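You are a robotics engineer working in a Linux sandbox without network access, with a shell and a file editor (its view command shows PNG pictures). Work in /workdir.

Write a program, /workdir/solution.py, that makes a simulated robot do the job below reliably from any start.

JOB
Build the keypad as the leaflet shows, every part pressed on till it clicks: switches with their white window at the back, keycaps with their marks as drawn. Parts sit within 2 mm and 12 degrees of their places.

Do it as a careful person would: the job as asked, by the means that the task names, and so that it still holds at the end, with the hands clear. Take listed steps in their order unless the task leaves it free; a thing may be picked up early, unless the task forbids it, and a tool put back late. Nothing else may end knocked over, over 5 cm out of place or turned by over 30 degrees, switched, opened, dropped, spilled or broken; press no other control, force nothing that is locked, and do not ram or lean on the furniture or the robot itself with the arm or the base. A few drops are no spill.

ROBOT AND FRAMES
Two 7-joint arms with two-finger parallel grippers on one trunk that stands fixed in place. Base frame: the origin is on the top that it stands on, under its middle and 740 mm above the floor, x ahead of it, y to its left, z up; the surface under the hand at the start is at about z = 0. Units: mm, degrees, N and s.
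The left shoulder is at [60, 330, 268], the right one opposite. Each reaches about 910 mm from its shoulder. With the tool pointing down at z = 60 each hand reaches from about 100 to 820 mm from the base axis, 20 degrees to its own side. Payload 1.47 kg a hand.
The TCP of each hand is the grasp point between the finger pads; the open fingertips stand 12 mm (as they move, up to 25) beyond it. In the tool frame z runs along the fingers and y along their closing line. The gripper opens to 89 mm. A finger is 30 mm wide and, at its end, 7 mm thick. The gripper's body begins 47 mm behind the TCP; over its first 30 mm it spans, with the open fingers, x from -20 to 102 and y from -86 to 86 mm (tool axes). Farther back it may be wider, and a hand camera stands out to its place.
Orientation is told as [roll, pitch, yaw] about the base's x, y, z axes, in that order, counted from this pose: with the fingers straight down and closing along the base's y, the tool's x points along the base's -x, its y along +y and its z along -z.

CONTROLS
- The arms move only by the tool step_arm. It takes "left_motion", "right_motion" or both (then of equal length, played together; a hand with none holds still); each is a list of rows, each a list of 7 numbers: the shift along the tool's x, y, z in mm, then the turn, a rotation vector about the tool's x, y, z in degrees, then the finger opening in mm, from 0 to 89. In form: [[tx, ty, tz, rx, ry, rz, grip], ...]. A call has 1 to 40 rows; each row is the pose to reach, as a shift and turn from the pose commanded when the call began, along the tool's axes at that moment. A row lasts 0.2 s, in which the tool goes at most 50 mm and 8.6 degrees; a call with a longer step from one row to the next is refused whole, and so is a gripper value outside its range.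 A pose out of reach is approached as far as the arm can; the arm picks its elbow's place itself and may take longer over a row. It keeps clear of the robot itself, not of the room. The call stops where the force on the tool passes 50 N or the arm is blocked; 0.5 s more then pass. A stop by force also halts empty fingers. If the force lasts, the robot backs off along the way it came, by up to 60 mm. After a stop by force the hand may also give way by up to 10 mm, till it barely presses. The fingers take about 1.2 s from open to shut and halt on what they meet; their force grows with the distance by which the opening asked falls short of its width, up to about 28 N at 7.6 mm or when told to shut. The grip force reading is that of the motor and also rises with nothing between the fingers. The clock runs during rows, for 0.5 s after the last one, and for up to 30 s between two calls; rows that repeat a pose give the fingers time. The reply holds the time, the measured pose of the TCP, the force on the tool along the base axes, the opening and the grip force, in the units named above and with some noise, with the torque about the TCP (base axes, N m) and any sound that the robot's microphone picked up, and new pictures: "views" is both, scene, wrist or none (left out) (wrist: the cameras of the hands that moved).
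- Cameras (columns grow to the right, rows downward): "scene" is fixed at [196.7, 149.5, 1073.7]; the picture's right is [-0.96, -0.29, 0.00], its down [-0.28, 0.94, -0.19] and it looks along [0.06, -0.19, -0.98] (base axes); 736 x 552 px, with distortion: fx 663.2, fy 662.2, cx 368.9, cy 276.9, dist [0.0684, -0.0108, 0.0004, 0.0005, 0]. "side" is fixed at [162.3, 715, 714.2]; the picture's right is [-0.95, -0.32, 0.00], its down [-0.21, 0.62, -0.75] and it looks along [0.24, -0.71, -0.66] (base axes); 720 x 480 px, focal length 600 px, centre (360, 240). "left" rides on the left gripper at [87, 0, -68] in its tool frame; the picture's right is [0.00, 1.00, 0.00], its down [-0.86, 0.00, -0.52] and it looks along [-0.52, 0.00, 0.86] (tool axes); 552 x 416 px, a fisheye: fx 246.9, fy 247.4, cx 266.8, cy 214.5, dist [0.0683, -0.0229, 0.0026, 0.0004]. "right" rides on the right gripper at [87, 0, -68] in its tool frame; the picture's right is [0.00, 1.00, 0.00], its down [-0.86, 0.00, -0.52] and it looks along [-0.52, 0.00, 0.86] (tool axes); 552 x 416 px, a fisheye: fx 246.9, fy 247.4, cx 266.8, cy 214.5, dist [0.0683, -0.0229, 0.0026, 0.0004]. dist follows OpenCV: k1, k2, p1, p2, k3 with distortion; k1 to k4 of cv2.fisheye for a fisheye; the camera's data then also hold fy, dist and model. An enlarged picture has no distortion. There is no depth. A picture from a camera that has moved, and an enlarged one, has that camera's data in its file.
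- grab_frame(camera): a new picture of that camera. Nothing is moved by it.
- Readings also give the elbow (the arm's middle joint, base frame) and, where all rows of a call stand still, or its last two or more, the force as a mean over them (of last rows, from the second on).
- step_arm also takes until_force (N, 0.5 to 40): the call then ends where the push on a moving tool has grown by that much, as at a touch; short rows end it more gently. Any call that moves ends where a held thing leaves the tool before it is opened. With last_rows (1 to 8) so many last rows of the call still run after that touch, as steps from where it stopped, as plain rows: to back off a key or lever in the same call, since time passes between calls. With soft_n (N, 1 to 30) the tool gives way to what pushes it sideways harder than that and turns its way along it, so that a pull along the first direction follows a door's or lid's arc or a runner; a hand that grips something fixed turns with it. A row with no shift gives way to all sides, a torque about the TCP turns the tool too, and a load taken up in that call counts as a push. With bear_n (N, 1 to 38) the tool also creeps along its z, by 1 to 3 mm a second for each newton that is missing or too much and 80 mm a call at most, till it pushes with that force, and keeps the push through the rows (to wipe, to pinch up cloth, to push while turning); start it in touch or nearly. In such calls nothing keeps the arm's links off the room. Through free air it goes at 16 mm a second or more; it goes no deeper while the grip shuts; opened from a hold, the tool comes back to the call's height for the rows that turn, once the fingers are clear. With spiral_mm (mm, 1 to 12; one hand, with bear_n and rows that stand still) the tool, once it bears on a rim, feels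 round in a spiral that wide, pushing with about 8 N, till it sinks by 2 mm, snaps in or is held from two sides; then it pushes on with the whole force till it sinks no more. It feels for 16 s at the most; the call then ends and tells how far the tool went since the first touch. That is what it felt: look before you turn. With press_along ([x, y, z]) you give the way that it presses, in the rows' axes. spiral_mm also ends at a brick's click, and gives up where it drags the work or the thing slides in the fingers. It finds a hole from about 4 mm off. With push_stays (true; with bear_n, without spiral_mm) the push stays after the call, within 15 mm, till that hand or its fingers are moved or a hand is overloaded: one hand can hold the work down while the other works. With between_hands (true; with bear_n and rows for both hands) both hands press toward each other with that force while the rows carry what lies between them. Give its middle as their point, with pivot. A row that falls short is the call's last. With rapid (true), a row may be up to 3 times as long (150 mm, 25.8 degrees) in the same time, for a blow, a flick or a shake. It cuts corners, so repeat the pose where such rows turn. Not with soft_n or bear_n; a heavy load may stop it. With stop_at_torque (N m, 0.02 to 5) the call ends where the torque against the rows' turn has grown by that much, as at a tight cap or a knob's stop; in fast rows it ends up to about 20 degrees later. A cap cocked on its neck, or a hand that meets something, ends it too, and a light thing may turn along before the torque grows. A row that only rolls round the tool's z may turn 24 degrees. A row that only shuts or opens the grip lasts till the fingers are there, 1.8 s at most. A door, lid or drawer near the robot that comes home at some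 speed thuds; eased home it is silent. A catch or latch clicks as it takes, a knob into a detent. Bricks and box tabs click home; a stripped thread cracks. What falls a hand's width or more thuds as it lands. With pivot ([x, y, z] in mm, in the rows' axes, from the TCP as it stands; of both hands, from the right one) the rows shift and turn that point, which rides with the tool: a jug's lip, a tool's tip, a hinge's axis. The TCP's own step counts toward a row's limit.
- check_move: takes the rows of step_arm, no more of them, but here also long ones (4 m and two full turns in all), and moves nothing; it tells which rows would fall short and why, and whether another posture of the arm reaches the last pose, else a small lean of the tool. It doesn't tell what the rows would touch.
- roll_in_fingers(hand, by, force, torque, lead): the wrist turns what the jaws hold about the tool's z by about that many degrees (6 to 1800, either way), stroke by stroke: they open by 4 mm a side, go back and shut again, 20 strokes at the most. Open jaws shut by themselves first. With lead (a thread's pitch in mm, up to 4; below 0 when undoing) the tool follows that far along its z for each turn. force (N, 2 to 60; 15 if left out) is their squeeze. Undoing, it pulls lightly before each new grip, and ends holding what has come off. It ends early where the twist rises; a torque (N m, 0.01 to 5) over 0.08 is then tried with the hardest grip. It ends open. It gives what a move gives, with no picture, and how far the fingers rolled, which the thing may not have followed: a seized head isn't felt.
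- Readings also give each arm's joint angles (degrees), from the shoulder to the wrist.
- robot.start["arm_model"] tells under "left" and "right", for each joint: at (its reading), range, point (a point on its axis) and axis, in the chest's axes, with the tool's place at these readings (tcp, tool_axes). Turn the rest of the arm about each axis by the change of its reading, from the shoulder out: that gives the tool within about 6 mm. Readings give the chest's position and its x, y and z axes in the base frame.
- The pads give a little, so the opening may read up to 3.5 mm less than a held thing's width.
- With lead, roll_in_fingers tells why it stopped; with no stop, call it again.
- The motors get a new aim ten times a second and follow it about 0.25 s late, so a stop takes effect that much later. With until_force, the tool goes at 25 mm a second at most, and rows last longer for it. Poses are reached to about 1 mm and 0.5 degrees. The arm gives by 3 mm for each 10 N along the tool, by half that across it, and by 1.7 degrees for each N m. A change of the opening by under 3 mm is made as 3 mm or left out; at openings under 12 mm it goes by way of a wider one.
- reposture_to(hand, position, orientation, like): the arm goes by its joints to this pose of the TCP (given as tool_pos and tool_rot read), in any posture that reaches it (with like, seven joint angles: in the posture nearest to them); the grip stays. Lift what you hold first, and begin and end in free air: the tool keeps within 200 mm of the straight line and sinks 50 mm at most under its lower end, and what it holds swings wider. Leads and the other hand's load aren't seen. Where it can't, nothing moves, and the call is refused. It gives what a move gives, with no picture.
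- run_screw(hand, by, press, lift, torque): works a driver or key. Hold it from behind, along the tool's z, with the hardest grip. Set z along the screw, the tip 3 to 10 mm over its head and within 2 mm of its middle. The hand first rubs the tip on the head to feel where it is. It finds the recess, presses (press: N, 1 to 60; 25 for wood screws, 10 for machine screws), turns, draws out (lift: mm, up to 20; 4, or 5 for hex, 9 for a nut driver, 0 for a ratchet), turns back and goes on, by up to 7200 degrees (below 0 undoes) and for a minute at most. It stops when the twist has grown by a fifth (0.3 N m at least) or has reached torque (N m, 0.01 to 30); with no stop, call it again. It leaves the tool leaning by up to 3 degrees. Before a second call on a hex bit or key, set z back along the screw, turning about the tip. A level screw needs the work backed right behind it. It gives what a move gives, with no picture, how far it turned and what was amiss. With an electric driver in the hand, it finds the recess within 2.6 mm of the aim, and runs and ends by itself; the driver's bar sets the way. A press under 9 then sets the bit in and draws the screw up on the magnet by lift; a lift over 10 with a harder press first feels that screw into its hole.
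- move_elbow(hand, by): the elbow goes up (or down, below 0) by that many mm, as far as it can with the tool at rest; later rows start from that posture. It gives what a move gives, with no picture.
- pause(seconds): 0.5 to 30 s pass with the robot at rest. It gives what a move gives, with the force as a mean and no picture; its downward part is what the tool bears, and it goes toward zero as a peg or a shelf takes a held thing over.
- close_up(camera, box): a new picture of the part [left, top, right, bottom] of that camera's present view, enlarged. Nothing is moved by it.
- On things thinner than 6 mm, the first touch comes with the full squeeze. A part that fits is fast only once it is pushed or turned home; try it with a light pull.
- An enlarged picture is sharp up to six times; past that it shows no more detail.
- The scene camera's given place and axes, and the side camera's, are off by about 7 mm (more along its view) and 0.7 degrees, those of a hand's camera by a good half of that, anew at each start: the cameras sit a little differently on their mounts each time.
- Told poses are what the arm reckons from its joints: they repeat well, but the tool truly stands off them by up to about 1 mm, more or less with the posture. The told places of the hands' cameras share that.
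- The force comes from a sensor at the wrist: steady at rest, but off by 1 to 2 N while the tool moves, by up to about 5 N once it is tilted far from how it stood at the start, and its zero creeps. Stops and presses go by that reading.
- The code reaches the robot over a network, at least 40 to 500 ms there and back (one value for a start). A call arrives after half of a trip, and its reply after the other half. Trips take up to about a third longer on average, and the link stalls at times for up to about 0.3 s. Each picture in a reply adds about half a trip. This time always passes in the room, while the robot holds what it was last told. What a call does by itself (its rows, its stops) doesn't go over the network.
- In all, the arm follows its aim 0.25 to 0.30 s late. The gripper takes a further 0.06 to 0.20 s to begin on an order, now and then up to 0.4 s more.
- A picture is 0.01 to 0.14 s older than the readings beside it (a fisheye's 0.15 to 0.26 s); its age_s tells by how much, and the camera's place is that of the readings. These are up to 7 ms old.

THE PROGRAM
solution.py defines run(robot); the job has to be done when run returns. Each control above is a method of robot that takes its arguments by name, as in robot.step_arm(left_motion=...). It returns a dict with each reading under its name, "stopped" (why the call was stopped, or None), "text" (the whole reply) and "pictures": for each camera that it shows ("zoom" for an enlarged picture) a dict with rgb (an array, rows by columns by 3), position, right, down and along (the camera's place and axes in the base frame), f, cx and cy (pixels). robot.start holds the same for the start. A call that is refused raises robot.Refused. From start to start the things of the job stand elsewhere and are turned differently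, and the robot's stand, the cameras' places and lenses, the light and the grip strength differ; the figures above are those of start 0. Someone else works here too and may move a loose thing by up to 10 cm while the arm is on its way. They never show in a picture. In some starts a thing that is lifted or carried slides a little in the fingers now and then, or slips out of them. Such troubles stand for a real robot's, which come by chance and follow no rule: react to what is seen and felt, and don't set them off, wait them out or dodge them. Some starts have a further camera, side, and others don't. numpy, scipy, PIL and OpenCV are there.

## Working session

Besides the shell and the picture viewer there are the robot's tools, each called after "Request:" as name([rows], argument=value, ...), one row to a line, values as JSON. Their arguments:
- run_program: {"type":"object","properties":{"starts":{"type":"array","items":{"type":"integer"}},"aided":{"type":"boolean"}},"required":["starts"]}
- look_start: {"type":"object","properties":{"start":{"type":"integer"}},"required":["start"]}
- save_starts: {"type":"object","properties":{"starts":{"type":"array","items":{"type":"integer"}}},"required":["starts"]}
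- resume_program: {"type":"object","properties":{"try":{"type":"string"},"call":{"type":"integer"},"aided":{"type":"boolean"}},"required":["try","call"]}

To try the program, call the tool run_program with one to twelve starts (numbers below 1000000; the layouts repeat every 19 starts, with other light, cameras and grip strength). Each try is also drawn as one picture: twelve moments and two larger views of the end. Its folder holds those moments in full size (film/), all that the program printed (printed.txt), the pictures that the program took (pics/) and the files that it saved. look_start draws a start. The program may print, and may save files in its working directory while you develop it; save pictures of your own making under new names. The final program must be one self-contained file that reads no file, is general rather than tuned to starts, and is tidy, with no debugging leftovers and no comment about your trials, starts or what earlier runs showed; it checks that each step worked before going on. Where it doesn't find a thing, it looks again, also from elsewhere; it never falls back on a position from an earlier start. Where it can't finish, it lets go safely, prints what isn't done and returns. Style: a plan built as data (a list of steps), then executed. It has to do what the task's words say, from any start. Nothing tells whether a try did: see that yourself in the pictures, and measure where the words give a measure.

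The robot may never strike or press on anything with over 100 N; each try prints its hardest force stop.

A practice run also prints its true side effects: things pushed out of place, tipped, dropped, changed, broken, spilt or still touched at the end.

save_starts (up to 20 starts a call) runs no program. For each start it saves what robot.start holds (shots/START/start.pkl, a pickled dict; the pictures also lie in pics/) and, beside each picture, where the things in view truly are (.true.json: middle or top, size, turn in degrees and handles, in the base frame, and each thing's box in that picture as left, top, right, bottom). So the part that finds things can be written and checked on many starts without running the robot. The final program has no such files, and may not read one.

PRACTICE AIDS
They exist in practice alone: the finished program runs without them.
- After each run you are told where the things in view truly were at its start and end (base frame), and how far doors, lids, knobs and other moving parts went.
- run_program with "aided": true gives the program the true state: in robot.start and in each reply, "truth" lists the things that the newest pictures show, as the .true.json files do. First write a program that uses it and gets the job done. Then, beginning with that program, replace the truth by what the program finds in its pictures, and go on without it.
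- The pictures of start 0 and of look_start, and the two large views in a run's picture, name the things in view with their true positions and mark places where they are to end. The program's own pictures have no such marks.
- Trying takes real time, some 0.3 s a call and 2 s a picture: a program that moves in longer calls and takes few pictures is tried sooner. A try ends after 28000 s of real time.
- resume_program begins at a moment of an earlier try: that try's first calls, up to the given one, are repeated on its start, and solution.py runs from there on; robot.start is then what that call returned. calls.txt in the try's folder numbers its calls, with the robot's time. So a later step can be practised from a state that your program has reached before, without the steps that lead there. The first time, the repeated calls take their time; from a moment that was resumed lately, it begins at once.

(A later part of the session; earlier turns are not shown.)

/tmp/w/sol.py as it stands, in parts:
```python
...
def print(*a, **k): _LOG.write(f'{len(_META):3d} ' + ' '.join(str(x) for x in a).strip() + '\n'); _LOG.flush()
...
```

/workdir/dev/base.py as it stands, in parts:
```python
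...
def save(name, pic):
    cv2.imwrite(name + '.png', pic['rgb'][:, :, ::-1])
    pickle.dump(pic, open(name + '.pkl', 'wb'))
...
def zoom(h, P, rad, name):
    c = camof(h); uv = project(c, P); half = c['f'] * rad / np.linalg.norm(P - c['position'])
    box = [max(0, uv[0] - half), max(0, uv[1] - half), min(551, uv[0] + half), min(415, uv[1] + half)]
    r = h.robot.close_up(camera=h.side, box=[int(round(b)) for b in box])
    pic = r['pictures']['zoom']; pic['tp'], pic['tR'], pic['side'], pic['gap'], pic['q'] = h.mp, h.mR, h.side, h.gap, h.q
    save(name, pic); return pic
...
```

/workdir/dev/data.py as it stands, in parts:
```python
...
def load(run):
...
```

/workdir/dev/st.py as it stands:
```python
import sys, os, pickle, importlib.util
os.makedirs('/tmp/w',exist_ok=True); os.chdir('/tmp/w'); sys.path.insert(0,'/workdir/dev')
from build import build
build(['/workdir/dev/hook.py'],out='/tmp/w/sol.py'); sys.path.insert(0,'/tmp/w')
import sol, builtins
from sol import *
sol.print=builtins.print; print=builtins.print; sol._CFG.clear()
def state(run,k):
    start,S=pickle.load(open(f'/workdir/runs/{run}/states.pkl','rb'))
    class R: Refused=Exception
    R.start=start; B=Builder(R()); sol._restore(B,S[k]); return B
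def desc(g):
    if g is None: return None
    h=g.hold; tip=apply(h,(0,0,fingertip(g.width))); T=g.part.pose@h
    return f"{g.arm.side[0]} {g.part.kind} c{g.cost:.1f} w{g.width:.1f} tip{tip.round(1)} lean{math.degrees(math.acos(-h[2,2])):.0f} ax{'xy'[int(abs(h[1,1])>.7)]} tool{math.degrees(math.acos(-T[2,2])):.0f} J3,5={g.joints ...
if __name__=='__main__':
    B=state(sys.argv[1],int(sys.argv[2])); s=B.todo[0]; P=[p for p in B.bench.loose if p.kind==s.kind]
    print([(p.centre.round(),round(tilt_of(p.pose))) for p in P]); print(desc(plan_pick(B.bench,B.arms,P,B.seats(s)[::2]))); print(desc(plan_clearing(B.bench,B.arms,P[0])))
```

Request:
run_program(starts=[133,134,136,137,138,140,142,143,144,145])

```text
start 133: the program ran to its end; ended at 1941 s after 1193 calls; force stops 0; side effects: none; picture: runs/052_start133/film.png
truly, at the start (base frame, mm): keypad case middle [390.0, -42.0, 26.0], turned 146.0 degrees; key switch middle [256.0, 294.0, 8.0], turned -6.0 degrees; key switch middle [238.0, 159.0, 17.0], turned -34.0 degrees; key switch middle [236.0, 66.0, 17.0], turned 9.0 degrees; key switch middle [355.0, 215.0, 19.0], turned 0.0 degrees; key switch middle [355.0, 165.0, 19.0], turned 0.0 degrees; key switch middle [406.0, 101.0, 16.0], turned 124.0 degrees; red keycap middle [393.0, -213.0, 13.0], turned 147.0 degrees; white keycap middle [295.0, -173.0, 13.0], turned -9.0 degrees; blue keycap middle [347.0, -331.0, 13.0], turned 101.0 degrees; yellow keycap middle [270.0, -292.0, 13.0], turned -13.0 degrees; grey keycap middle [335.0, -178.0, 13.0], turned -100.0 degrees; green keycap middle [280.0, -245.0, 13.0], turned -90.0 degrees; knurled knob middle [356.0, -258.0, 16.0], turned -73.0 degrees; knurled knob middle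 [500.0, -335.0, 16.0], turned -61.0 degrees; controller module middle [331.0, 272.0, 14.0], turned -80.0 degrees
truly, at the end (base frame, mm): keypad case middle [391.0, -42.0, 26.0], turned 146.0 degrees; key switch middle [441.0, -26.0, 31.0], turned 146.0 degrees; key switch middle [401.0, -51.0, 31.0], turned 146.0 degrees; key switch middle [432.0, -72.0, 31.0], turned 145.0 degrees; key switch middle [456.0, -36.0, 31.0], turned 146.0 degrees; key switch middle [416.0, -61.0, 31.0], turned 146.0 degrees; key switch middle [425.0, -15.0, 31.0], turned 146.0 degrees; red keycap middle [432.0, -72.0, 42.0], turned 146.0 degrees; white keycap middle [416.0, -61.0, 42.0], turned 146.0 degrees; blue keycap middle [401.0, -51.0, 42.0], turned 146.0 degrees; yellow keycap middle [456.0, -36.0, 42.0], turned 146.0 degrees; grey keycap middle [441.0, -26.0, 42.0], turned 146.0 degrees; green keycap middle [425.0, -15.0, 42.0], turned 146.0 degrees; knurled knob middle [390.0, 0.0, 40.0], turned -73.0 degrees; knurled knob middle [366.0, 17.0, 40.0], turned -113.0 degrees; controller module middle [341.0, -44.0, 39.0], turned 146.0 degrees
The keypad is built.

start 134: the program ran to its end; ended at 1484 s after 1070 calls; force stops 0; side effects: none; picture: runs/052_start134/film.png
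truly, at the start (base frame, mm): keypad case middle [249.0, -1.0, 26.0], turned -36.0 degrees; key switch middle [248.0, 370.0, 8.0], turned 90.0 degrees; key switch middle [183.0, 228.0, 17.0], turned 0.0 degrees; key switch middle [179.0, 128.0, 17.0], turned -11.0 degrees; key switch middle [343.0, 294.0, 17.0], turned 54.0 degrees; key switch middle [346.0, 218.0, 17.0], turned -91.0 degrees; key switch middle [360.0, 169.0, 17.0], turned -71.0 degrees; red keycap middle [290.0, -195.0, 13.0], turned -90.0 degrees; white keycap middle [209.0, -149.0, 13.0], turned -83.0 degrees; blue keycap middle [290.0, -250.0, 13.0], turned -90.0 degrees; yellow keycap middle [176.0, -226.0, 13.0], turned 24.0 degrees; grey keycap middle [290.0, -140.0, 13.0], turned -90.0 degrees; green keycap middle [230.0, -195.0, 13.0], turned -90.0 degrees; knurled knob middle [410.0, -205.0, 16.0], turned 178.0 degrees; knurled knob middle [373.0, -324.0, 10.0], turned 12.0 degrees; controller module middle [441.0, 272.0, 14.0], turned 39.0 degrees
truly, at the end (base frame, mm): keypad case middle [249.0, 0.0, 26.0], turned -36.0 degrees; key switch middle [214.0, -26.0, 31.0], turned -36.0 degrees; key switch middle [183.0, -3.0, 31.0], turned -37.0 degrees; key switch middle [199.0, -14.0, 31.0], turned -36.0 degrees; key switch middle [224.0, 20.0, 31.0], turned -36.0 degrees; key switch middle [209.0, 32.0, 31.0], turned -36.0 degrees; key switch middle [240.0, 9.0, 31.0], turned -37.0 degrees; red keycap middle [209.0, 32.0, 42.0], turned -36.0 degrees; white keycap middle [224.0, 20.0, 42.0], turned -35.0 degrees; blue keycap middle [240.0, 9.0, 42.0], turned -36.0 degrees; yellow keycap middle [183.0, -3.0, 42.0], turned -35.0 degrees; grey keycap middle [199.0, -14.0, 42.0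], turned -36.0 degrees; green keycap middle [214.0, -26.0, 42.0], turned -36.0 degrees; knurled knob middle [248.0, -42.0, 40.0], turned 72.0 degrees; knurled knob middle [272.0, -59.0, 40.0], turned 121.0 degrees; controller module middle [300.0, 0.0, 40.0], turned -36.0 degrees
Trouble: the controller slipped out of the right hand.
The keypad is built.

start 136: the program ran to its end; ended at 1814 s after 1253 calls; force stops 0; side effects: none; picture: runs/052_start136/film.png
truly, at the start (base frame, mm): keypad case middle [335.0, -15.0, 26.0], turned 62.0 degrees; key switch middle [160.0, 260.0, 17.0], turned 150.0 degrees; key switch middle [170.0, 197.0, 17.0], turned 27.0 degrees; key switch middle [213.0, 118.0, 17.0], turned 15.0 degrees; key switch middle [301.0, 327.0, 17.0], turned -79.0 degrees; key switch middle [302.0, 217.0, 19.0], turned 1.0 degrees; key switch middle [327.0, 129.0, 17.0], turned 117.0 degrees; red keycap middle [266.0, -174.0, 13.0], turned 75.0 degrees; white keycap middle [211.0, -73.0, 13.0], turned -126.0 degrees; blue keycap middle [371.0, -260.0, 13.0], turned -145.0 degrees; yellow keycap middle [199.0, -262.0, 13.0], turned 161.0 degrees; grey keycap middle [293.0, -138.0, 13.0], turned -89.0 degrees; green keycap middle [214.0, -214.0, 13.0], turned -125.0 degrees; knurled knob middle [345.0, -166.0, 16.0], turned 94.0 degrees; knurled knob middle [325.0, -278.0, 16.0], turned 110.0 degrees; controller module middle [435.0, 278.0, 14.0], turned -62.0 degrees
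truly, at the end (base frame, mm): keypad case middle [335.0, -15.0, 26.0], turned 62.0 degrees; key switch middle [365.0, -46.0, 31.0], turned 61.0 degrees; key switch middle [347.0, -80.0, 31.0], turned 62.0 degrees; key switch middle [309.0, -59.0, 31.0], turned 62.0 degrees; key switch middle [327.0, -26.0, 31.0], turned 62.0 degrees; key switch middle [318.0, -43.0, 31.0], turned 61.0 degrees; key switch middle [356.0, -63.0, 31.0], turned 62.0 degrees; red keycap middle [309.0, -59.0, 42.0], turned 62.0 degrees; white keycap middle [318.0, -43.0, 42.0], turned 62.0 degrees; blue keycap middle [327.0, -26.0, 42.0], turned 62.0 degrees; yellow keycap middle [347.0, -80.0, 42.0], turned 62.0 degrees; grey keycap middle [356.0, -63.0, 42.0], turned 62.0 degrees; green keycap middle [365.0, -46.0, 42.0], turned 62.0 degrees; knurled knob middle [390.0, 16.0, 40.0], turned 60.0 degrees; knurled knob middle [376.0, -10.0, 40.0], turned 142.0 degrees; controller module middle [327.0, 34.0, 39.0], turned 62.0 degrees
Trouble: the switch slipped out of the left hand.
Trouble: the fingers didn't shut on the yellow cap as they should.
The keypad is built.

start 137: the program ran to its end; ended at 1879 s after 1214 calls; force stops 0; side effects: none; picture: runs/052_start137/film.png
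truly, at the start (base frame, mm): keypad case middle [377.0, 15.0, 26.0], turned -174.0 degrees; key switch middle [231.0, 215.0, 17.0], turned -151.0 degrees; key switch middle [284.0, 166.0, 19.0], turned 0.0 degrees; key switch middle [272.0, 50.0, 17.0], turned 171.0 degrees; key switch middle [397.0, 226.0, 16.0], turned -103.0 degrees; key switch middle [354.0, 166.0, 19.0], turned 0.0 degrees; key switch middle [353.0, 116.0, 19.0], turned 0.0 degrees; red keycap middle [366.0, -248.0, 13.0], turned -26.0 degrees; white keycap middle [260.0, -212.0, 13.0], turned -73.0 degrees; blue keycap middle [419.0, -322.0, 13.0], turned -12.0 degrees; yellow keycap middle [254.0, -409.0, 5.0], turned -24.0 degrees; grey keycap middle [396.0, -167.0, 13.0], turned 176.0 degrees; green keycap middle [250.0, -251.0, 13.0], turned 123.0 degrees; knurled knob middle [335.0, -169.0, 16.0], turned -4.0 degrees; knurled knob middle [459.0, -286.0, 16.0], turned -177.0 degrees; controller module middle [325.0, 308.0, 5.0], turned -3.0 degrees
truly, at the end (base frame, mm): keypad case middle [378.0, 16.0, 26.0], turned -174.0 degrees; key switch middle [391.0, 15.0, 31.0], turned -174.0 degrees; key switch middle [429.0, 19.0, 31.0], turned -174.0 degrees; key switch middle [424.0, 62.0, 31.0], turned -174.0 degrees; key switch middle [386.0, 58.0, 31.0], turned -174.0 degrees; key switch middle [410.0, 17.0, 31.0], turned -174.0 degrees; key switch middle [405.0, 60.0, 31.0], turned -174.0 degrees; red keycap middle [429.0, 19.0, 42.0], turned -175.0 degrees; white keycap middle [410.0, 17.0, 42.0], turned -174.0 degrees; blue keycap middle [391.0, 15.0, 42.0], turned -174.0 degrees; yellow keycap middle [424.0, 62.0, 42.0], turned -174.0 degrees; grey keycap middle [405.0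, 60.0, 42.0], turned -173.0 degrees; green keycap middle [386.0, 58.0, 42.0], turned -174.0 degrees; knurled knob middle [350.0, 47.0, 40.0], turned 123.0 degrees; knurled knob middle [321.0, 44.0, 40.0], turned 114.0 degrees; controller module middle [340.0, -18.0, 39.0], turned -174.0 degrees
Trouble: the white cap slipped out of the left hand.
Trouble: the blue cap isn't as it was.
The keypad is built.

start 138: the program ran to its end; ended at 1860 s after 1200 calls; force stops 0; side effects: none; picture: runs/052_start138/film.png
truly, at the start (base frame, mm): keypad case middle [363.0, 88.0, 26.0], turned 71.0 degrees; key switch middle [231.0, 340.0, 17.0], turned 177.0 degrees; key switch middle [285.0, 265.0, 19.0], turned 0.0 degrees; key switch middle [246.0, 200.0, 17.0], turned 175.0 degrees; key switch middle [398.0, 321.0, 16.0], turned 21.0 degrees; key switch middle [355.0, 265.0, 19.0], turned 0.0 degrees; key switch middle [355.0, 215.0, 19.0], turned 0.0 degrees; red keycap middle [340.0, -145.0, 13.0], turned -90.0 degrees; white keycap middle [280.0, -90.0, 13.0], turned 0.0 degrees; blue keycap middle [381.0, -225.0, 13.0], turned 8.0 degrees; yellow keycap middle [234.0, -297.0, 5.0], turned -79.0 degrees; grey keycap middle [340.0, -90.0, 13.0], turned -90.0 degrees; green keycap middle [134.0, -173.0, 5.0], turned -49.0 degrees; knurled knob middle [483.0, -108.0, 16.0], turned -98.0 degrees; knurled knob middle [334.0, -218.0, 16.0], turned 126.0 degrees; controller module middle [435.0, 391.0, 11.0], turned 89.0 degrees
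truly, at the end (base frame, mm): keypad case middle [364.0, 91.0, 26.0], turned 71.0 degrees; key switch middle [392.0, 47.0, 31.0], turned 71.0 degrees; key switch middle [358.0, 79.0, 31.0], turned 71.0 degrees; key switch middle [345.0, 43.0, 31.0], turned 71.0 degrees; key switch middle [398.0, 65.0, 31.0], turned 70.0 degrees; key switch middle [386.0, 29.0, 31.0], turned 71.0 degrees; key switch middle [352.0, 61.0, 31.0], turned 71.0 degrees; red keycap middle [345.0, 43.0, 42.0], turned 71.0 degrees; white keycap middle [352.0, 61.0, 42.0], turned 71.0 degrees; blue keycap middle [358.0, 79.0, 42.0], turned 71.0 degrees; yellow keycap middle [386.0, 29.0, 42.0], turned 71.0 degrees; grey keycap middle [392.0, 47.0, 42.0], turned 71.0 degrees; green keycap middle [398.0, 65.0, 42.0], turned 70.0 degrees; knurled knob middle [404.0, 102.0, 40.0], turned -156.0 degrees; knurled knob middle [414.0, 130.0, 40.0], turned 112.0 degrees; controller module middle [349.0, 139.0, 39.0], turned 71.0 degrees
Trouble: the switch isn't as it was.
The keypad is built.

start 140: the program ran to its end; ended at 1409 s after 990 calls; force stops 0; side effects: none; picture: runs/052_start140/film.png
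truly, at the start (base frame, mm): keypad case middle [302.0, -26.0, 26.0], turned 17.0 degrees; key switch middle [289.0, 287.0, 8.0], turned 11.0 degrees; key switch middle [287.0, 160.0, 19.0], turned 0.0 degrees; key switch middle [287.0, 110.0, 19.0], turned 0.0 degrees; key switch middle [395.0, 217.0, 17.0], turned 127.0 degrees; key switch middle [357.0, 160.0, 19.0], turned 0.0 degrees; key switch middle [357.0, 110.0, 19.0], turned 0.0 degrees; red keycap middle [388.0, -252.0, 13.0], turned 84.0 degrees; white keycap middle [255.0, -161.0, 13.0], turned 72.0 degrees; blue keycap middle [389.0, -310.0, 13.0], turned -84.0 degrees; yellow keycap middle [295.0, -311.0, 13.0], turned 51.0 degrees; grey keycap middle [396.0, -220.0, 13.0], turned -95.0 degrees; green keycap middle [232.0, -289.0, 13.0], turned 175.0 degrees; knurled knob middle [479.0, -126.0, 16.0], turned 170.0 degrees; knurled knob middle [474.0, -306.0, 16.0], turned 59.0 degrees; controller module middle [404.0, 299.0, 5.0], turned -174.0 degrees
truly, at the end (base frame, mm): keypad case middle [302.0, -26.0, 26.0], turned 17.0 degrees; key switch middle [302.0, -69.0, 31.0], turned 17.0 degrees; key switch middle [253.0, -40.0, 31.0], turned 18.0 degrees; key switch middle [289.0, -28.0, 31.0], turned 17.0 degrees; key switch middle [284.0, -75.0, 31.0], turned 18.0 degrees; key switch middle [266.0, -81.0, 31.0], turned 18.0 degrees; key switch middle [271.0, -34.0, 31.0], turned 17.0 degrees; red keycap middle [253.0, -40.0, 42.0], turned 18.0 degrees; white keycap middle [271.0, -34.0, 42.0], turned 18.0 degrees; blue keycap middle [289.0, -28.0, 42.0], turned 18.0 degrees; yellow keycap middle [266.0, -81.0, 42.0], turned 18.0 degrees; grey keycap middle [284.0, -75.0, 42.0], turned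 18.0 degrees; green keycap middle [302.0, -69.0, 42.0], turned 17.0 degrees; knurled knob middle [335.0, -52.0, 40.0], turned 127.0 degrees; knurled knob middle [364.0, -43.0, 40.0], turned 37.0 degrees; controller module middle [332.0, 14.0, 39.0], turned 18.0 degrees
The keypad is built.

start 142: the program ran to its end; ended at 1579 s after 1199 calls; force stops 0; side effects: none; picture: runs/052_start142/film.png
truly, at the start (base frame, mm): keypad case middle [339.0, 5.0, 26.0], turned 20.0 degrees; key switch middle [234.0, 278.0, 17.0], turned 22.0 degrees; key switch middle [285.0, 215.0, 19.0], turned 0.0 degrees; key switch middle [187.0, 160.0, 9.0], turned 77.0 degrees; key switch middle [366.0, 313.0, 17.0], turned 49.0 degrees; key switch middle [355.0, 215.0, 19.0], turned 0.0 degrees; key switch middle [320.0, 116.0, 17.0], turned -16.0 degrees; red keycap middle [353.0, -174.0, 13.0], turned -81.0 degrees; white keycap middle [226.0, -113.0, 13.0], turned -109.0 degrees; blue keycap middle [376.0, -293.0, 13.0], turned 2.0 degrees; yellow keycap middle [266.0, -317.0, 10.0], turned 62.0 degrees; grey keycap middle [340.0, -140.0, 13.0], turned -90.0 degrees; green keycap middle [259.0, -253.0, 13.0], turned -85.0 degrees; knurled knob middle [471.0, 1.0, 16.0], turned 16.0 degrees; knurled knob middle [375.0, -213.0, 16.0], turned 66.0 degrees; controller module middle [312.0, 300.0, 14.0], turned -176.0 degrees
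truly, at the end (base frame, mm): keypad case middle [339.0, 5.0, 26.0], turned 20.0 degrees; key switch middle [340.0, -38.0, 31.0], turned 20.0 degrees; key switch middle [326.0, 3.0, 31.0], turned 20.0 degrees; key switch middle [322.0, -44.0, 31.0], turned 20.0 degrees; key switch middle [290.0, -10.0, 31.0], turned 20.0 degrees; key switch middle [305.0, -51.0, 31.0], turned 20.0 degrees; key switch middle [308.0, -4.0, 31.0], turned 20.0 degrees; red keycap middle [290.0, -10.0, 42.0], turned 20.0 degrees; white keycap middle [308.0, -4.0, 42.0], turned 20.0 degrees; blue keycap middle [326.0, 3.0, 42.0], turned 20.0 degrees; yellow keycap middle [305.0, -51.0, 42.0], turned 20.0 degrees; grey keycap middle [322.0, -44.0, 42.0], turned 20.0 degrees; green keycap middle [340.0, -38.0, 42.0], turned 20.0 degrees; knurled knob middle [401.0, -9.0, 40.0], turned -125.0 degrees; knurled knob middle [373.0, -19.0, 40.0], turned 37.0 degrees; controller module middle [367.0, 47.0, 39.0], turned 20.0 degrees
Trouble: the controller slipped out of the right hand.
Trouble: the grey cap slipped out of the left hand.
The keypad is built.

start 143: the program ran to its end; ended at 1574 s after 1085 calls; force stops 0; side effects: none; picture: runs/052_start143/film.png
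truly, at the start (base frame, mm): keypad case middle [359.0, -42.0, 26.0], turned -90.0 degrees; key switch middle [282.0, 213.0, 19.0], turned 0.0 degrees; key switch middle [283.0, 163.0, 19.0], turned 0.0 degrees; key switch middle [283.0, 113.0, 19.0], turned 0.0 degrees; key switch middle [460.0, 256.0, 17.0], turned -161.0 degrees; key switch middle [393.0, 147.0, 17.0], turned 128.0 degrees; key switch middle [442.0, 56.0, 17.0], turned -9.0 degrees; red keycap middle [307.0, -220.0, 13.0], turned 135.0 degrees; white keycap middle [252.0, -94.0, 13.0], turned -174.0 degrees; blue keycap middle [363.0, -294.0, 13.0], turned -161.0 degrees; yellow keycap middle [289.0, -296.0, 13.0], turned 174.0 degrees; grey keycap middle [360.0, -174.0, 13.0], turned -80.0 degrees; green keycap middle [245.0, -249.0, 13.0], turned 36.0 degrees; knurled knob middle [384.0, 101.0, 16.0], turned 134.0 degrees; knurled knob middle [495.0, -348.0, 16.0], turned -21.0 degrees; controller module middle [376.0, 276.0, 14.0], turned 52.0 degrees
truly, at the end (base frame, mm): keypad case middle [360.0, -42.0, 26.0], turned -90.0 degrees; key switch middle [319.0, -29.0, 31.0], turned -90.0 degrees; key switch middle [362.0, -29.0, 31.0], turned -89.0 degrees; key switch middle [361.0, -10.0, 31.0], turned -89.0 degrees; key switch middle [318.0, 9.0, 31.0], turned -89.0 degrees; key switch middle [318.0, -10.0, 31.0], turned -89.0 degrees; key switch middle [361.0, 9.0, 31.0], turned -90.0 degrees; red keycap middle [361.0, 9.0, 42.0], turned -89.0 degrees; white keycap middle [361.0, -10.0, 42.0], turned -90.0 degrees; blue keycap middle [362.0, -29.0, 42.0], turned 91.0 degrees; yellow keycap middle [318.0, 9.0, 42.0], turned -90.0 degrees; grey keycap middle [318.0, -10.0, 42.0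], turned -89.0 degrees; green keycap middle [319.0, -29.0, 42.0], turned -89.0 degrees; knurled knob middle [326.0, -66.0, 40.0], turned 55.0 degrees; knurled knob middle [326.0, -96.0, 40.0], turned 154.0 degrees; controller module middle [390.0, -82.0, 39.0], turned -89.0 degrees
Trouble: the switch slipped out of the left hand.
The keypad is built.

start 144: the program ran to its end; ended at 1698 s after 1115 calls; force stops 0; side effects: none; picture: runs/052_start144/film.png
truly, at the start (base frame, mm): keypad case middle [295.0, -69.0, 26.0], turned -15.0 degrees; key switch middle [203.0, 212.0, 17.0], turned -26.0 degrees; key switch middle [173.0, 100.0, 17.0], turned 124.0 degrees; key switch middle [182.0, 59.0, 17.0], turned -170.0 degrees; key switch middle [354.0, 193.0, 17.0], turned -69.0 degrees; key switch middle [302.0, 129.0, 19.0], turned 1.0 degrees; key switch middle [346.0, 38.0, 17.0], turned -50.0 degrees; red keycap middle [304.0, -288.0, 13.0], turned 28.0 degrees; white keycap middle [202.0, -216.0, 13.0], turned 71.0 degrees; blue keycap middle [310.0, -367.0, 13.0], turned 105.0 degrees; yellow keycap middle [245.0, -381.0, 13.0], turned -55.0 degrees; grey keycap middle [369.0, -256.0, 13.0], turned -163.0 degrees; green keycap middle [239.0, -320.0, 13.0], turned -31.0 degrees; knurled knob middle [408.0, -194.0, 16.0], turned -26.0 degrees; knurled knob middle [338.0, -418.0, 8.0], turned -112.0 degrees; controller module middle [341.0, 159.0, 14.0], turned 5.0 degrees
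truly, at the end (base frame, mm): keypad case middle [295.0, -72.0, 26.0], turned -16.0 degrees; key switch middle [271.0, -108.0, 31.0], turned -16.0 degrees; key switch middle [253.0, -102.0, 31.0], turned -17.0 degrees; key switch middle [265.0, -61.0, 31.0], turned -16.0 degrees; key switch middle [247.0, -56.0, 31.0], turned -17.0 degrees; key switch middle [235.0, -97.0, 31.0], turned -16.0 degrees; key switch middle [283.0, -66.0, 31.0], turned -17.0 degrees; red keycap middle [247.0, -56.0, 42.0], turned -16.0 degrees; white keycap middle [265.0, -61.0, 42.0], turned -17.0 degrees; blue keycap middle [283.0, -66.0, 42.0], turned 164.0 degrees; yellow keycap middle [235.0, -97.0, 42.0], turned -16.0 degrees; grey keycap middle [253.0, -102.0, 42.0], turned -16.0 degrees; green keycap middle [271.0, -108.0, 42.0], turned -17.0 degrees; knurled knob middle [309.0, -111.0, 40.0], turned 52.0 degrees; knurled knob middle [337.0, -120.0, 40.0], turned -124.0 degrees; controller module middle [343.0, -54.0, 40.0], turned -16.0 degrees
The keypad is built.

start 145: the program ran to its end; ended at 1907 s after 1126 calls; force stops 0; side effects: none; picture: runs/052_start145/film.png
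truly, at the start (base frame, mm): keypad case middle [380.0, 27.0, 26.0], turned 99.0 degrees; key switch middle [277.0, 368.0, 8.0], turned -179.0 degrees; key switch middle [285.0, 215.0, 19.0], turned 0.0 degrees; key switch middle [247.0, 140.0, 17.0], turned -56.0 degrees; key switch middle [409.0, 232.0, 17.0], turned 11.0 degrees; key switch middle [355.0, 215.0, 19.0], turned 0.0 degrees; key switch middle [391.0, 168.0, 17.0], turned 87.0 degrees; red keycap middle [340.0, -195.0, 13.0], turned -90.0 degrees; white keycap middle [298.0, -129.0, 13.0], turned 54.0 degrees; blue keycap middle [335.0, -277.0, 13.0], turned -70.0 degrees; yellow keycap middle [196.0, -268.0, 8.0], turned -73.0 degrees; grey keycap middle [340.0, -140.0, 13.0], turned -90.0 degrees; green keycap middle [254.0, -204.0, 13.0], turned 1.0 degrees; knurled knob middle [387.0, -130.0, 16.0], turned -115.0 degrees; knurled knob middle [388.0, -281.0, 16.0], turned -71.0 degrees; controller module middle [326.0, 330.0, 14.0], turned -64.0 degrees
truly, at the end (base frame, mm): keypad case middle [380.0, 27.0, 26.0], turned 99.0 degrees; key switch middle [520.0, 186.0, 8.0], turned 14.0 degrees; key switch middle [380.0, 14.0, 31.0], turned 99.0 degrees; key switch middle [426.0, 2.0, 31.0], turned 99.0 degrees; key switch middle [386.0, -24.0, 31.0], turned 98.0 degrees; key switch middle [383.0, -5.0, 31.0], turned 99.0 degrees; key switch middle [429.0, -17.0, 31.0], turned 99.0 degrees; red keycap middle [340.0, -195.0, 13.0], turned -90.0 degrees; white keycap middle [298.0, -129.0, 13.0], turned 54.0 degrees; blue keycap middle [335.0, -277.0, 13.0], turned -70.0 degrees; yellow keycap middle [196.0, -268.0, 8.0], turned -73.0 degrees; grey keycap middle [340.0, -140.0, 13.0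], turned -90.0 degrees; green keycap middle [254.0, -204.0, 13.0], turned 1.0 degrees; knurled knob middle [387.0, -130.0, 16.0], turned -115.0 degrees; knurled knob middle [388.0, -281.0, 16.0], turned -71.0 degrees; controller module middle [326.0, 330.0, 14.0], turned -64.0 degrees
Trouble: the switch slipped out of the right hand.
Trouble: the switch isn't as it was.
Trouble: the right arm finds no clear way to [329. -66. 169.].
A view is left out: the switch slipped out of the left hand.
Trouble: no switch can be gripped.
Trouble: no switch can be gripped.
Trouble: no switch can be gripped.
Trouble: no switch can be gripped.
Trouble: no switch can be gripped.
Trouble: no switch can be gripped.
Trouble: no switch can be gripped.
Trouble: no switch can be gripped.
Not done: the switch at -13, -41 mm from the case's middle.
Not done: the display at -32, 44 mm from the case's middle.
Not done: the controller at 40, 30 mm from the case's middle.
Not done: the red cap at -51, 2 mm from the case's middle.
Not done: the white cap at -32, 2 mm from the case's middle.
Not done: the blue cap at -13, 2 mm from the case's middle.
Not done: the yellow cap at -51, -41 mm from the case's middle.
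Not done: the grey cap at -32, -41 mm from the case's middle.
Not done: the green cap at -13, -41 mm from the case's middle.
Not done: the knob at 24, -34 mm from the case's middle.
Not done: the knob at 54, -34 mm from the case's middle.
```

```bash
cd /workdir/runs/052_start145; python - <<'E'
import json,glob
from PIL import Image, ImageDraw
F=sorted(glob.glob('pics/*zoom.json'),key=lambda f:int(f.split('/')[-1].split('_')[0]))
calls=[l.split() for l in open('calls.txt')]
cu=[c for c in calls if c[3]=='close_up']
for k,(c,f) in enumerate(zip(cu,F)):
    j=json.load(open(f))
    if 100<k<175 and not (j['position'][2]>335 and j['f']<420): print(k+1,c[0],c[1],[round(v) for v in j['position']],round(j['f']),[round(v,2) for v in j['along']])
print(len(F))
E
```

```text
102 428 716.3 [281, 111, 201] 984 [-0.0, -0.11, -0.99]
103 435 734.5 [205, 266, 187] 1933 [0.52, -0.01, -0.85]
104 437 736.7 [204, 216, 150] 1657 [0.52, -0.01, -0.85]
105 448 752.0 [206, 216, 182] 1372 [0.53, -0.01, -0.85]
106 451 760.4 [393, -66, 192] 423 [-0.08, 0.51, -0.86]
107 454 764.7 [393, -66, 136] 1368 [-0.08, 0.52, -0.85]
108 455 766.1 [393, -66, 136] 515 [-0.08, 0.52, -0.85]
109 471 791.0 [394, -65, 168] 1158 [-0.08, 0.52, -0.85]
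110 472 791.5 [394, -65, 168] 548 [-0.08, 0.52, -0.85]
111 477 800.3 [347, 147, 184] 1974 [-0.43, -0.29, -0.86]
112 479 802.5 [319, 188, 147] 1649 [-0.43, -0.29, -0.86]
123 519 864.7 [372, 58, 192] 1262 [-0.37, 0.36, -0.86]
124 522 868.8 [270, -44, 192] 1263 [-0.37, 0.36, -0.86]
125 525 873.4 [267, 160, 192] 1250 [-0.36, -0.37, -0.86]
126 531 891.2 [312, 222, 185] 1940 [0.51, -0.03, -0.86]
127 533 894.2 [309, 172, 148] 1654 [0.51, -0.03, -0.86]
128 544 910.8 [310, 172, 182] 1377 [0.51, -0.03, -0.86]
129 547 915.1 [347, -30, 192] 217 [0.51, 0.08, -0.85]
130 550 919.4 [347, -30, 136] 1377 [0.51, 0.08, -0.85]
131 551 920.6 [347, -30, 136] 517 [0.51, 0.08, -0.85]
132 573 952.5 [348, -30, 167] 1152 [0.51, 0.08, -0.85]
133 574 953.1 [348, -30, 167] 549 [0.51, 0.08, -0.85]
134 580 966.9 [277, 370, 170] 1740 [-0.0, -0.02, -1.0]
135 582 968.7 [278, 366, 164] 1692 [-0.0, -0.02, -1.0]
136 592 983.0 [277, 346, 216] 1422 [-0.0, -0.02, -1.0]
137 607 1007.6 [320, 121, 175] 1422 [0.11, -0.99, -0.0]
147 703 1161.5 [585, -75, 185] 1262 [-0.52, 0.0, -0.86]
148 706 1164.8 [585, 70, 185] 1242 [-0.52, -0.0, -0.85]
149 709 1169.5 [438, -76, 186] 1243 [-0.0, 0.52, -0.86]
150 712 1177.3 [470, -98, 186] 1412 [-0.0, 0.52, -0.86]
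151 726 1197.8 [415, 38, 186] 1039 [0.36, 0.36, -0.86]
152 729 1204.8 [552, 92, 186] 1031 [-0.52, -0.01, -0.85]
153 733 1213.0 [582, 262, 184] 1248 [-0.52, -0.01, -0.85]
154 736 1217.7 [582, 117, 184] 1246 [-0.52, -0.0, -0.85]
155 739 1222.3 [436, 259, 184] 1259 [0.0, -0.52, -0.85]
156 750 1252.0 [284, 2, 197] 1893 [0.2, 0.16, -0.97]
157 752 1254.3 [244, 35, 162] 1590 [0.2, 0.16, -0.97]
158 763 1270.1 [236, 29, 203] 1324 [0.2, 0.16, -0.97]
159 766 1277.7 [430, -41, 265] 1355 [-0.61, 0.4, -0.68]
160 770 1285.5 [258, 31, 344] 2044 [0.37, 0.05, -0.93]
161 772 1287.7 [294, -14, 322] 1732 [0.37, 0.05, -0.93]
162 781 1303.5 [295, -28, 285] 1475 [0.36, 0.05, -0.93]
163 784 1312.1 [411, 94, 192] 336 [0.08, -0.51, -0.86]
164 787 1316.5 [411, 95, 136] 1473 [0.08, -0.51, -0.86]
165 788 1317.9 [411, 95, 136] 543 [0.08, -0.51, -0.86]
166 809 1349.1 [411, 94, 169] 1228 [0.08, -0.51, -0.86]
167 810 1349.6 [411, 94, 169] 585 [0.08, -0.51, -0.86]
258
```

View /workdir/runs/052_start145/film.png

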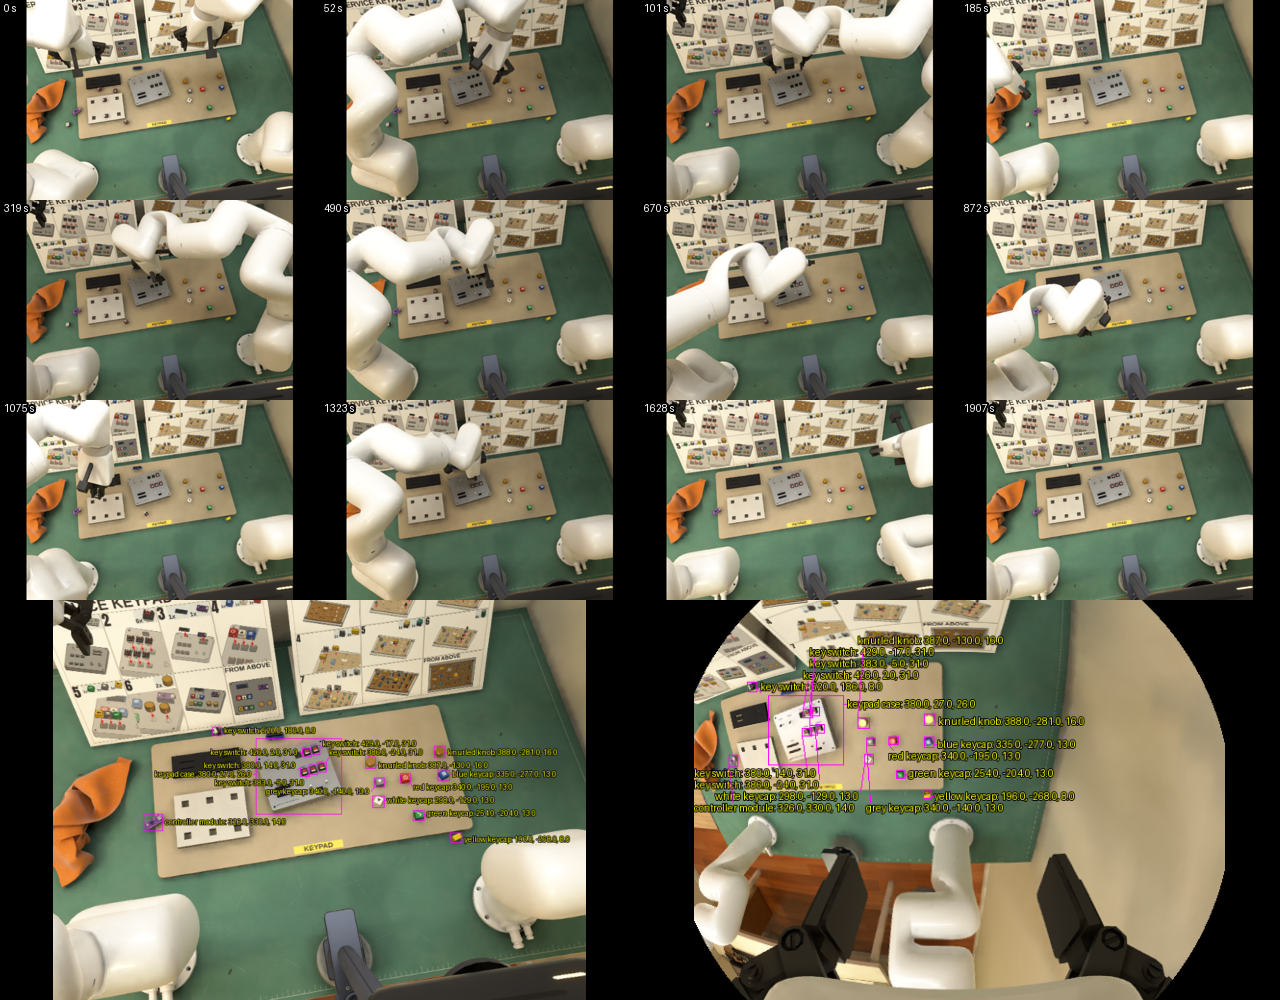

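```bash
cd /workdir/runs/052_start145; python - <<'E'
import json,glob
from PIL import Image, ImageDraw
F=sorted(glob.glob('pics/*zoom.png'),key=lambda f:int(f.split('/')[-1].split('_')[0]))
ks=[153,154,155,137]
W=Image.new('RGB',(1520,380))
for i,k in enumerate(ks): W.paste(Image.open(F[k-1]).convert('RGB').resize((380,380)),(380*i,0))
W.save('/workdir/dev/v.png')
E
sed -n '592,660p' calls.txt | awk '{printf "%s:%s:%s ", $1,$2,substr($4,1,3)}'; echo; cat /workdir/dev/t_all.py | head -50
```

```text
592:983.0:clo 593:987.0:ste 594:988.6:rep 595:990.1:rep 596:991.6:rep 597:993.3:rep 598:994.8:rep 599:996.5:rep 600:998.1:rep 601:999.7:rep 602:1001.3:rep 603:1003.0:rep 604:1004.5:rep 605:1006.0:ste 606:1007.2:ste 607:1007.6:clo 608:1010.4:ste 609:1012.1:rep 610:1013.6:rep 611:1015.1:rep 612:1016.6:rep 613:1018.0:rep 614:1020.2:rep 615:1021.7:rep 616:1023.2:rep 617:1024.7:rep 618:1026.2:rep 619:1027.7:rep 620:1029.2:rep 621:1030.7:rep 622:1032.2:rep 623:1033.6:rep 624:1035.5:rep 625:1037.0:rep 626:1038.5:rep 627:1040.0:rep 628:1041.5:rep 629:1043.0:rep 630:1044.4:rep 631:1045.9:rep 632:1047.4:rep 633:1048.6:ste 634:1049.0:clo 635:1050.6:rep 636:1052.0:rep 637:1053.2:ste 638:1053.5:clo 639:1055.3:rep 640:1056.8:rep 641:1058.4:rep 642:1059.9:rep 643:1061.4:rep 644:1063.0:rep 645:1064.5:rep 646:1066.0:rep 647:1067.5:rep 648:1069.1:rep 649:1070.6:rep 650:1072.2:rep 651:1073.7:rep 652:1075.2:rep 653:1076.5:ste 654:1076.8:clo 655:1078.6:rep 656:1080.2:rep 657:1081.7:rep 658:1083.2:rep 659:1084.8:rep 660:1086.3:rep 
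from st import *
import glob,time
seen={}
for d in sorted(glob.glob('/workdir/runs/0[123]*_start*'),reverse=True):
    lay=int(d.split('start')[-1])%19
    if lay in seen or not os.path.exists(d+'/states.pkl'): continue
    try:
        S=pickle.load(open(d+'/states.pkl','rb'))[1]
        if len(S)>1 and S[0]['at']=='take_stock' and S[0]['call']==0 and len(S[1]['bench']['loose'])>=15: seen[lay]=os.path.basename(d)
    except Exception as e: pass
print(sorted(seen.items()))
for lay,run in sorted(seen.items()):
    if sys.argv[1:] and str(lay) not in sys.argv[1:]: continue
    B=state(run,1); out=[]; t=time.time()
    for step in PLAN:
        P=[p for p in B.bench.loose if p.kind==step.kind]
        g=plan_pick(B.bench,B.arms,P,B.seats(step)[::2]) if P else None
        c=plan_clearing(B.bench,B.arms,P[0]) if P and (not g or g.cost>100) else 0
        out.append(f"{step.kind[:3]}:"+(f"{g.cost:.0f}" if g else "NONE")+("" if c==0 else "!!" if c is None else f"(rough {c.part.kind[:3]} {c.cost:.0f})"))
        if P: B.bench.loose.remove(g.part if g else P[0])
        B.bench.fitted.append(Part(step.kind,pose(p=step.place)))
    print(lay,' '.join(out),round(time.time()-t),flush=True)
```

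View /workdir/dev/v.png

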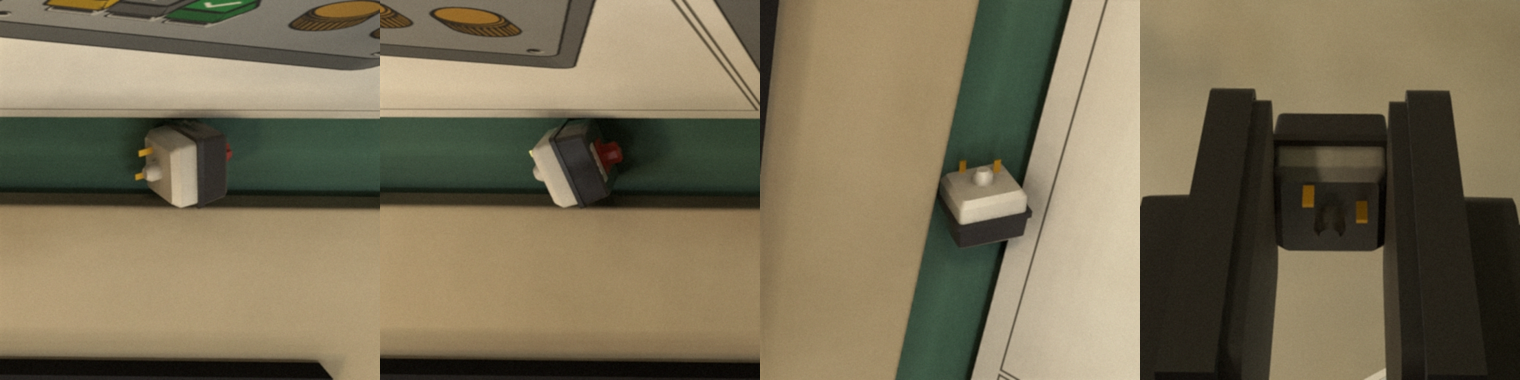

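```bash
cd /workdir; cmp solution.py bak/final_v2.py && echo same; ls runs | tail -30; ls runs/052_start133 runs/052_start133/film
```

```text
same
041_start13
041_start14
041_start15
041_start16
041_start18
042_start16
043_start126
043_start127
043_start128
043_start129
043_start130
043_start132
044_start126
045_start126
046_start126
047_start126
048_start126
049_start126
050_start126
051_start126
052_start133
052_start134
052_start136
052_start137
052_start138
052_start140
052_start142
052_start143
052_start144
052_start145
runs/052_start133:
calls.txt
film
film.png
pics
printed.txt
solution.py

runs/052_start133/film:
00_0s.png
01_53s.png
02_105s.png
03_174s.png
04_277s.png
05_427s.png
06_687s.png
07_852s.png
08_1053s.png
09_1296s.png
10_1597s.png
11_1941s.png
```

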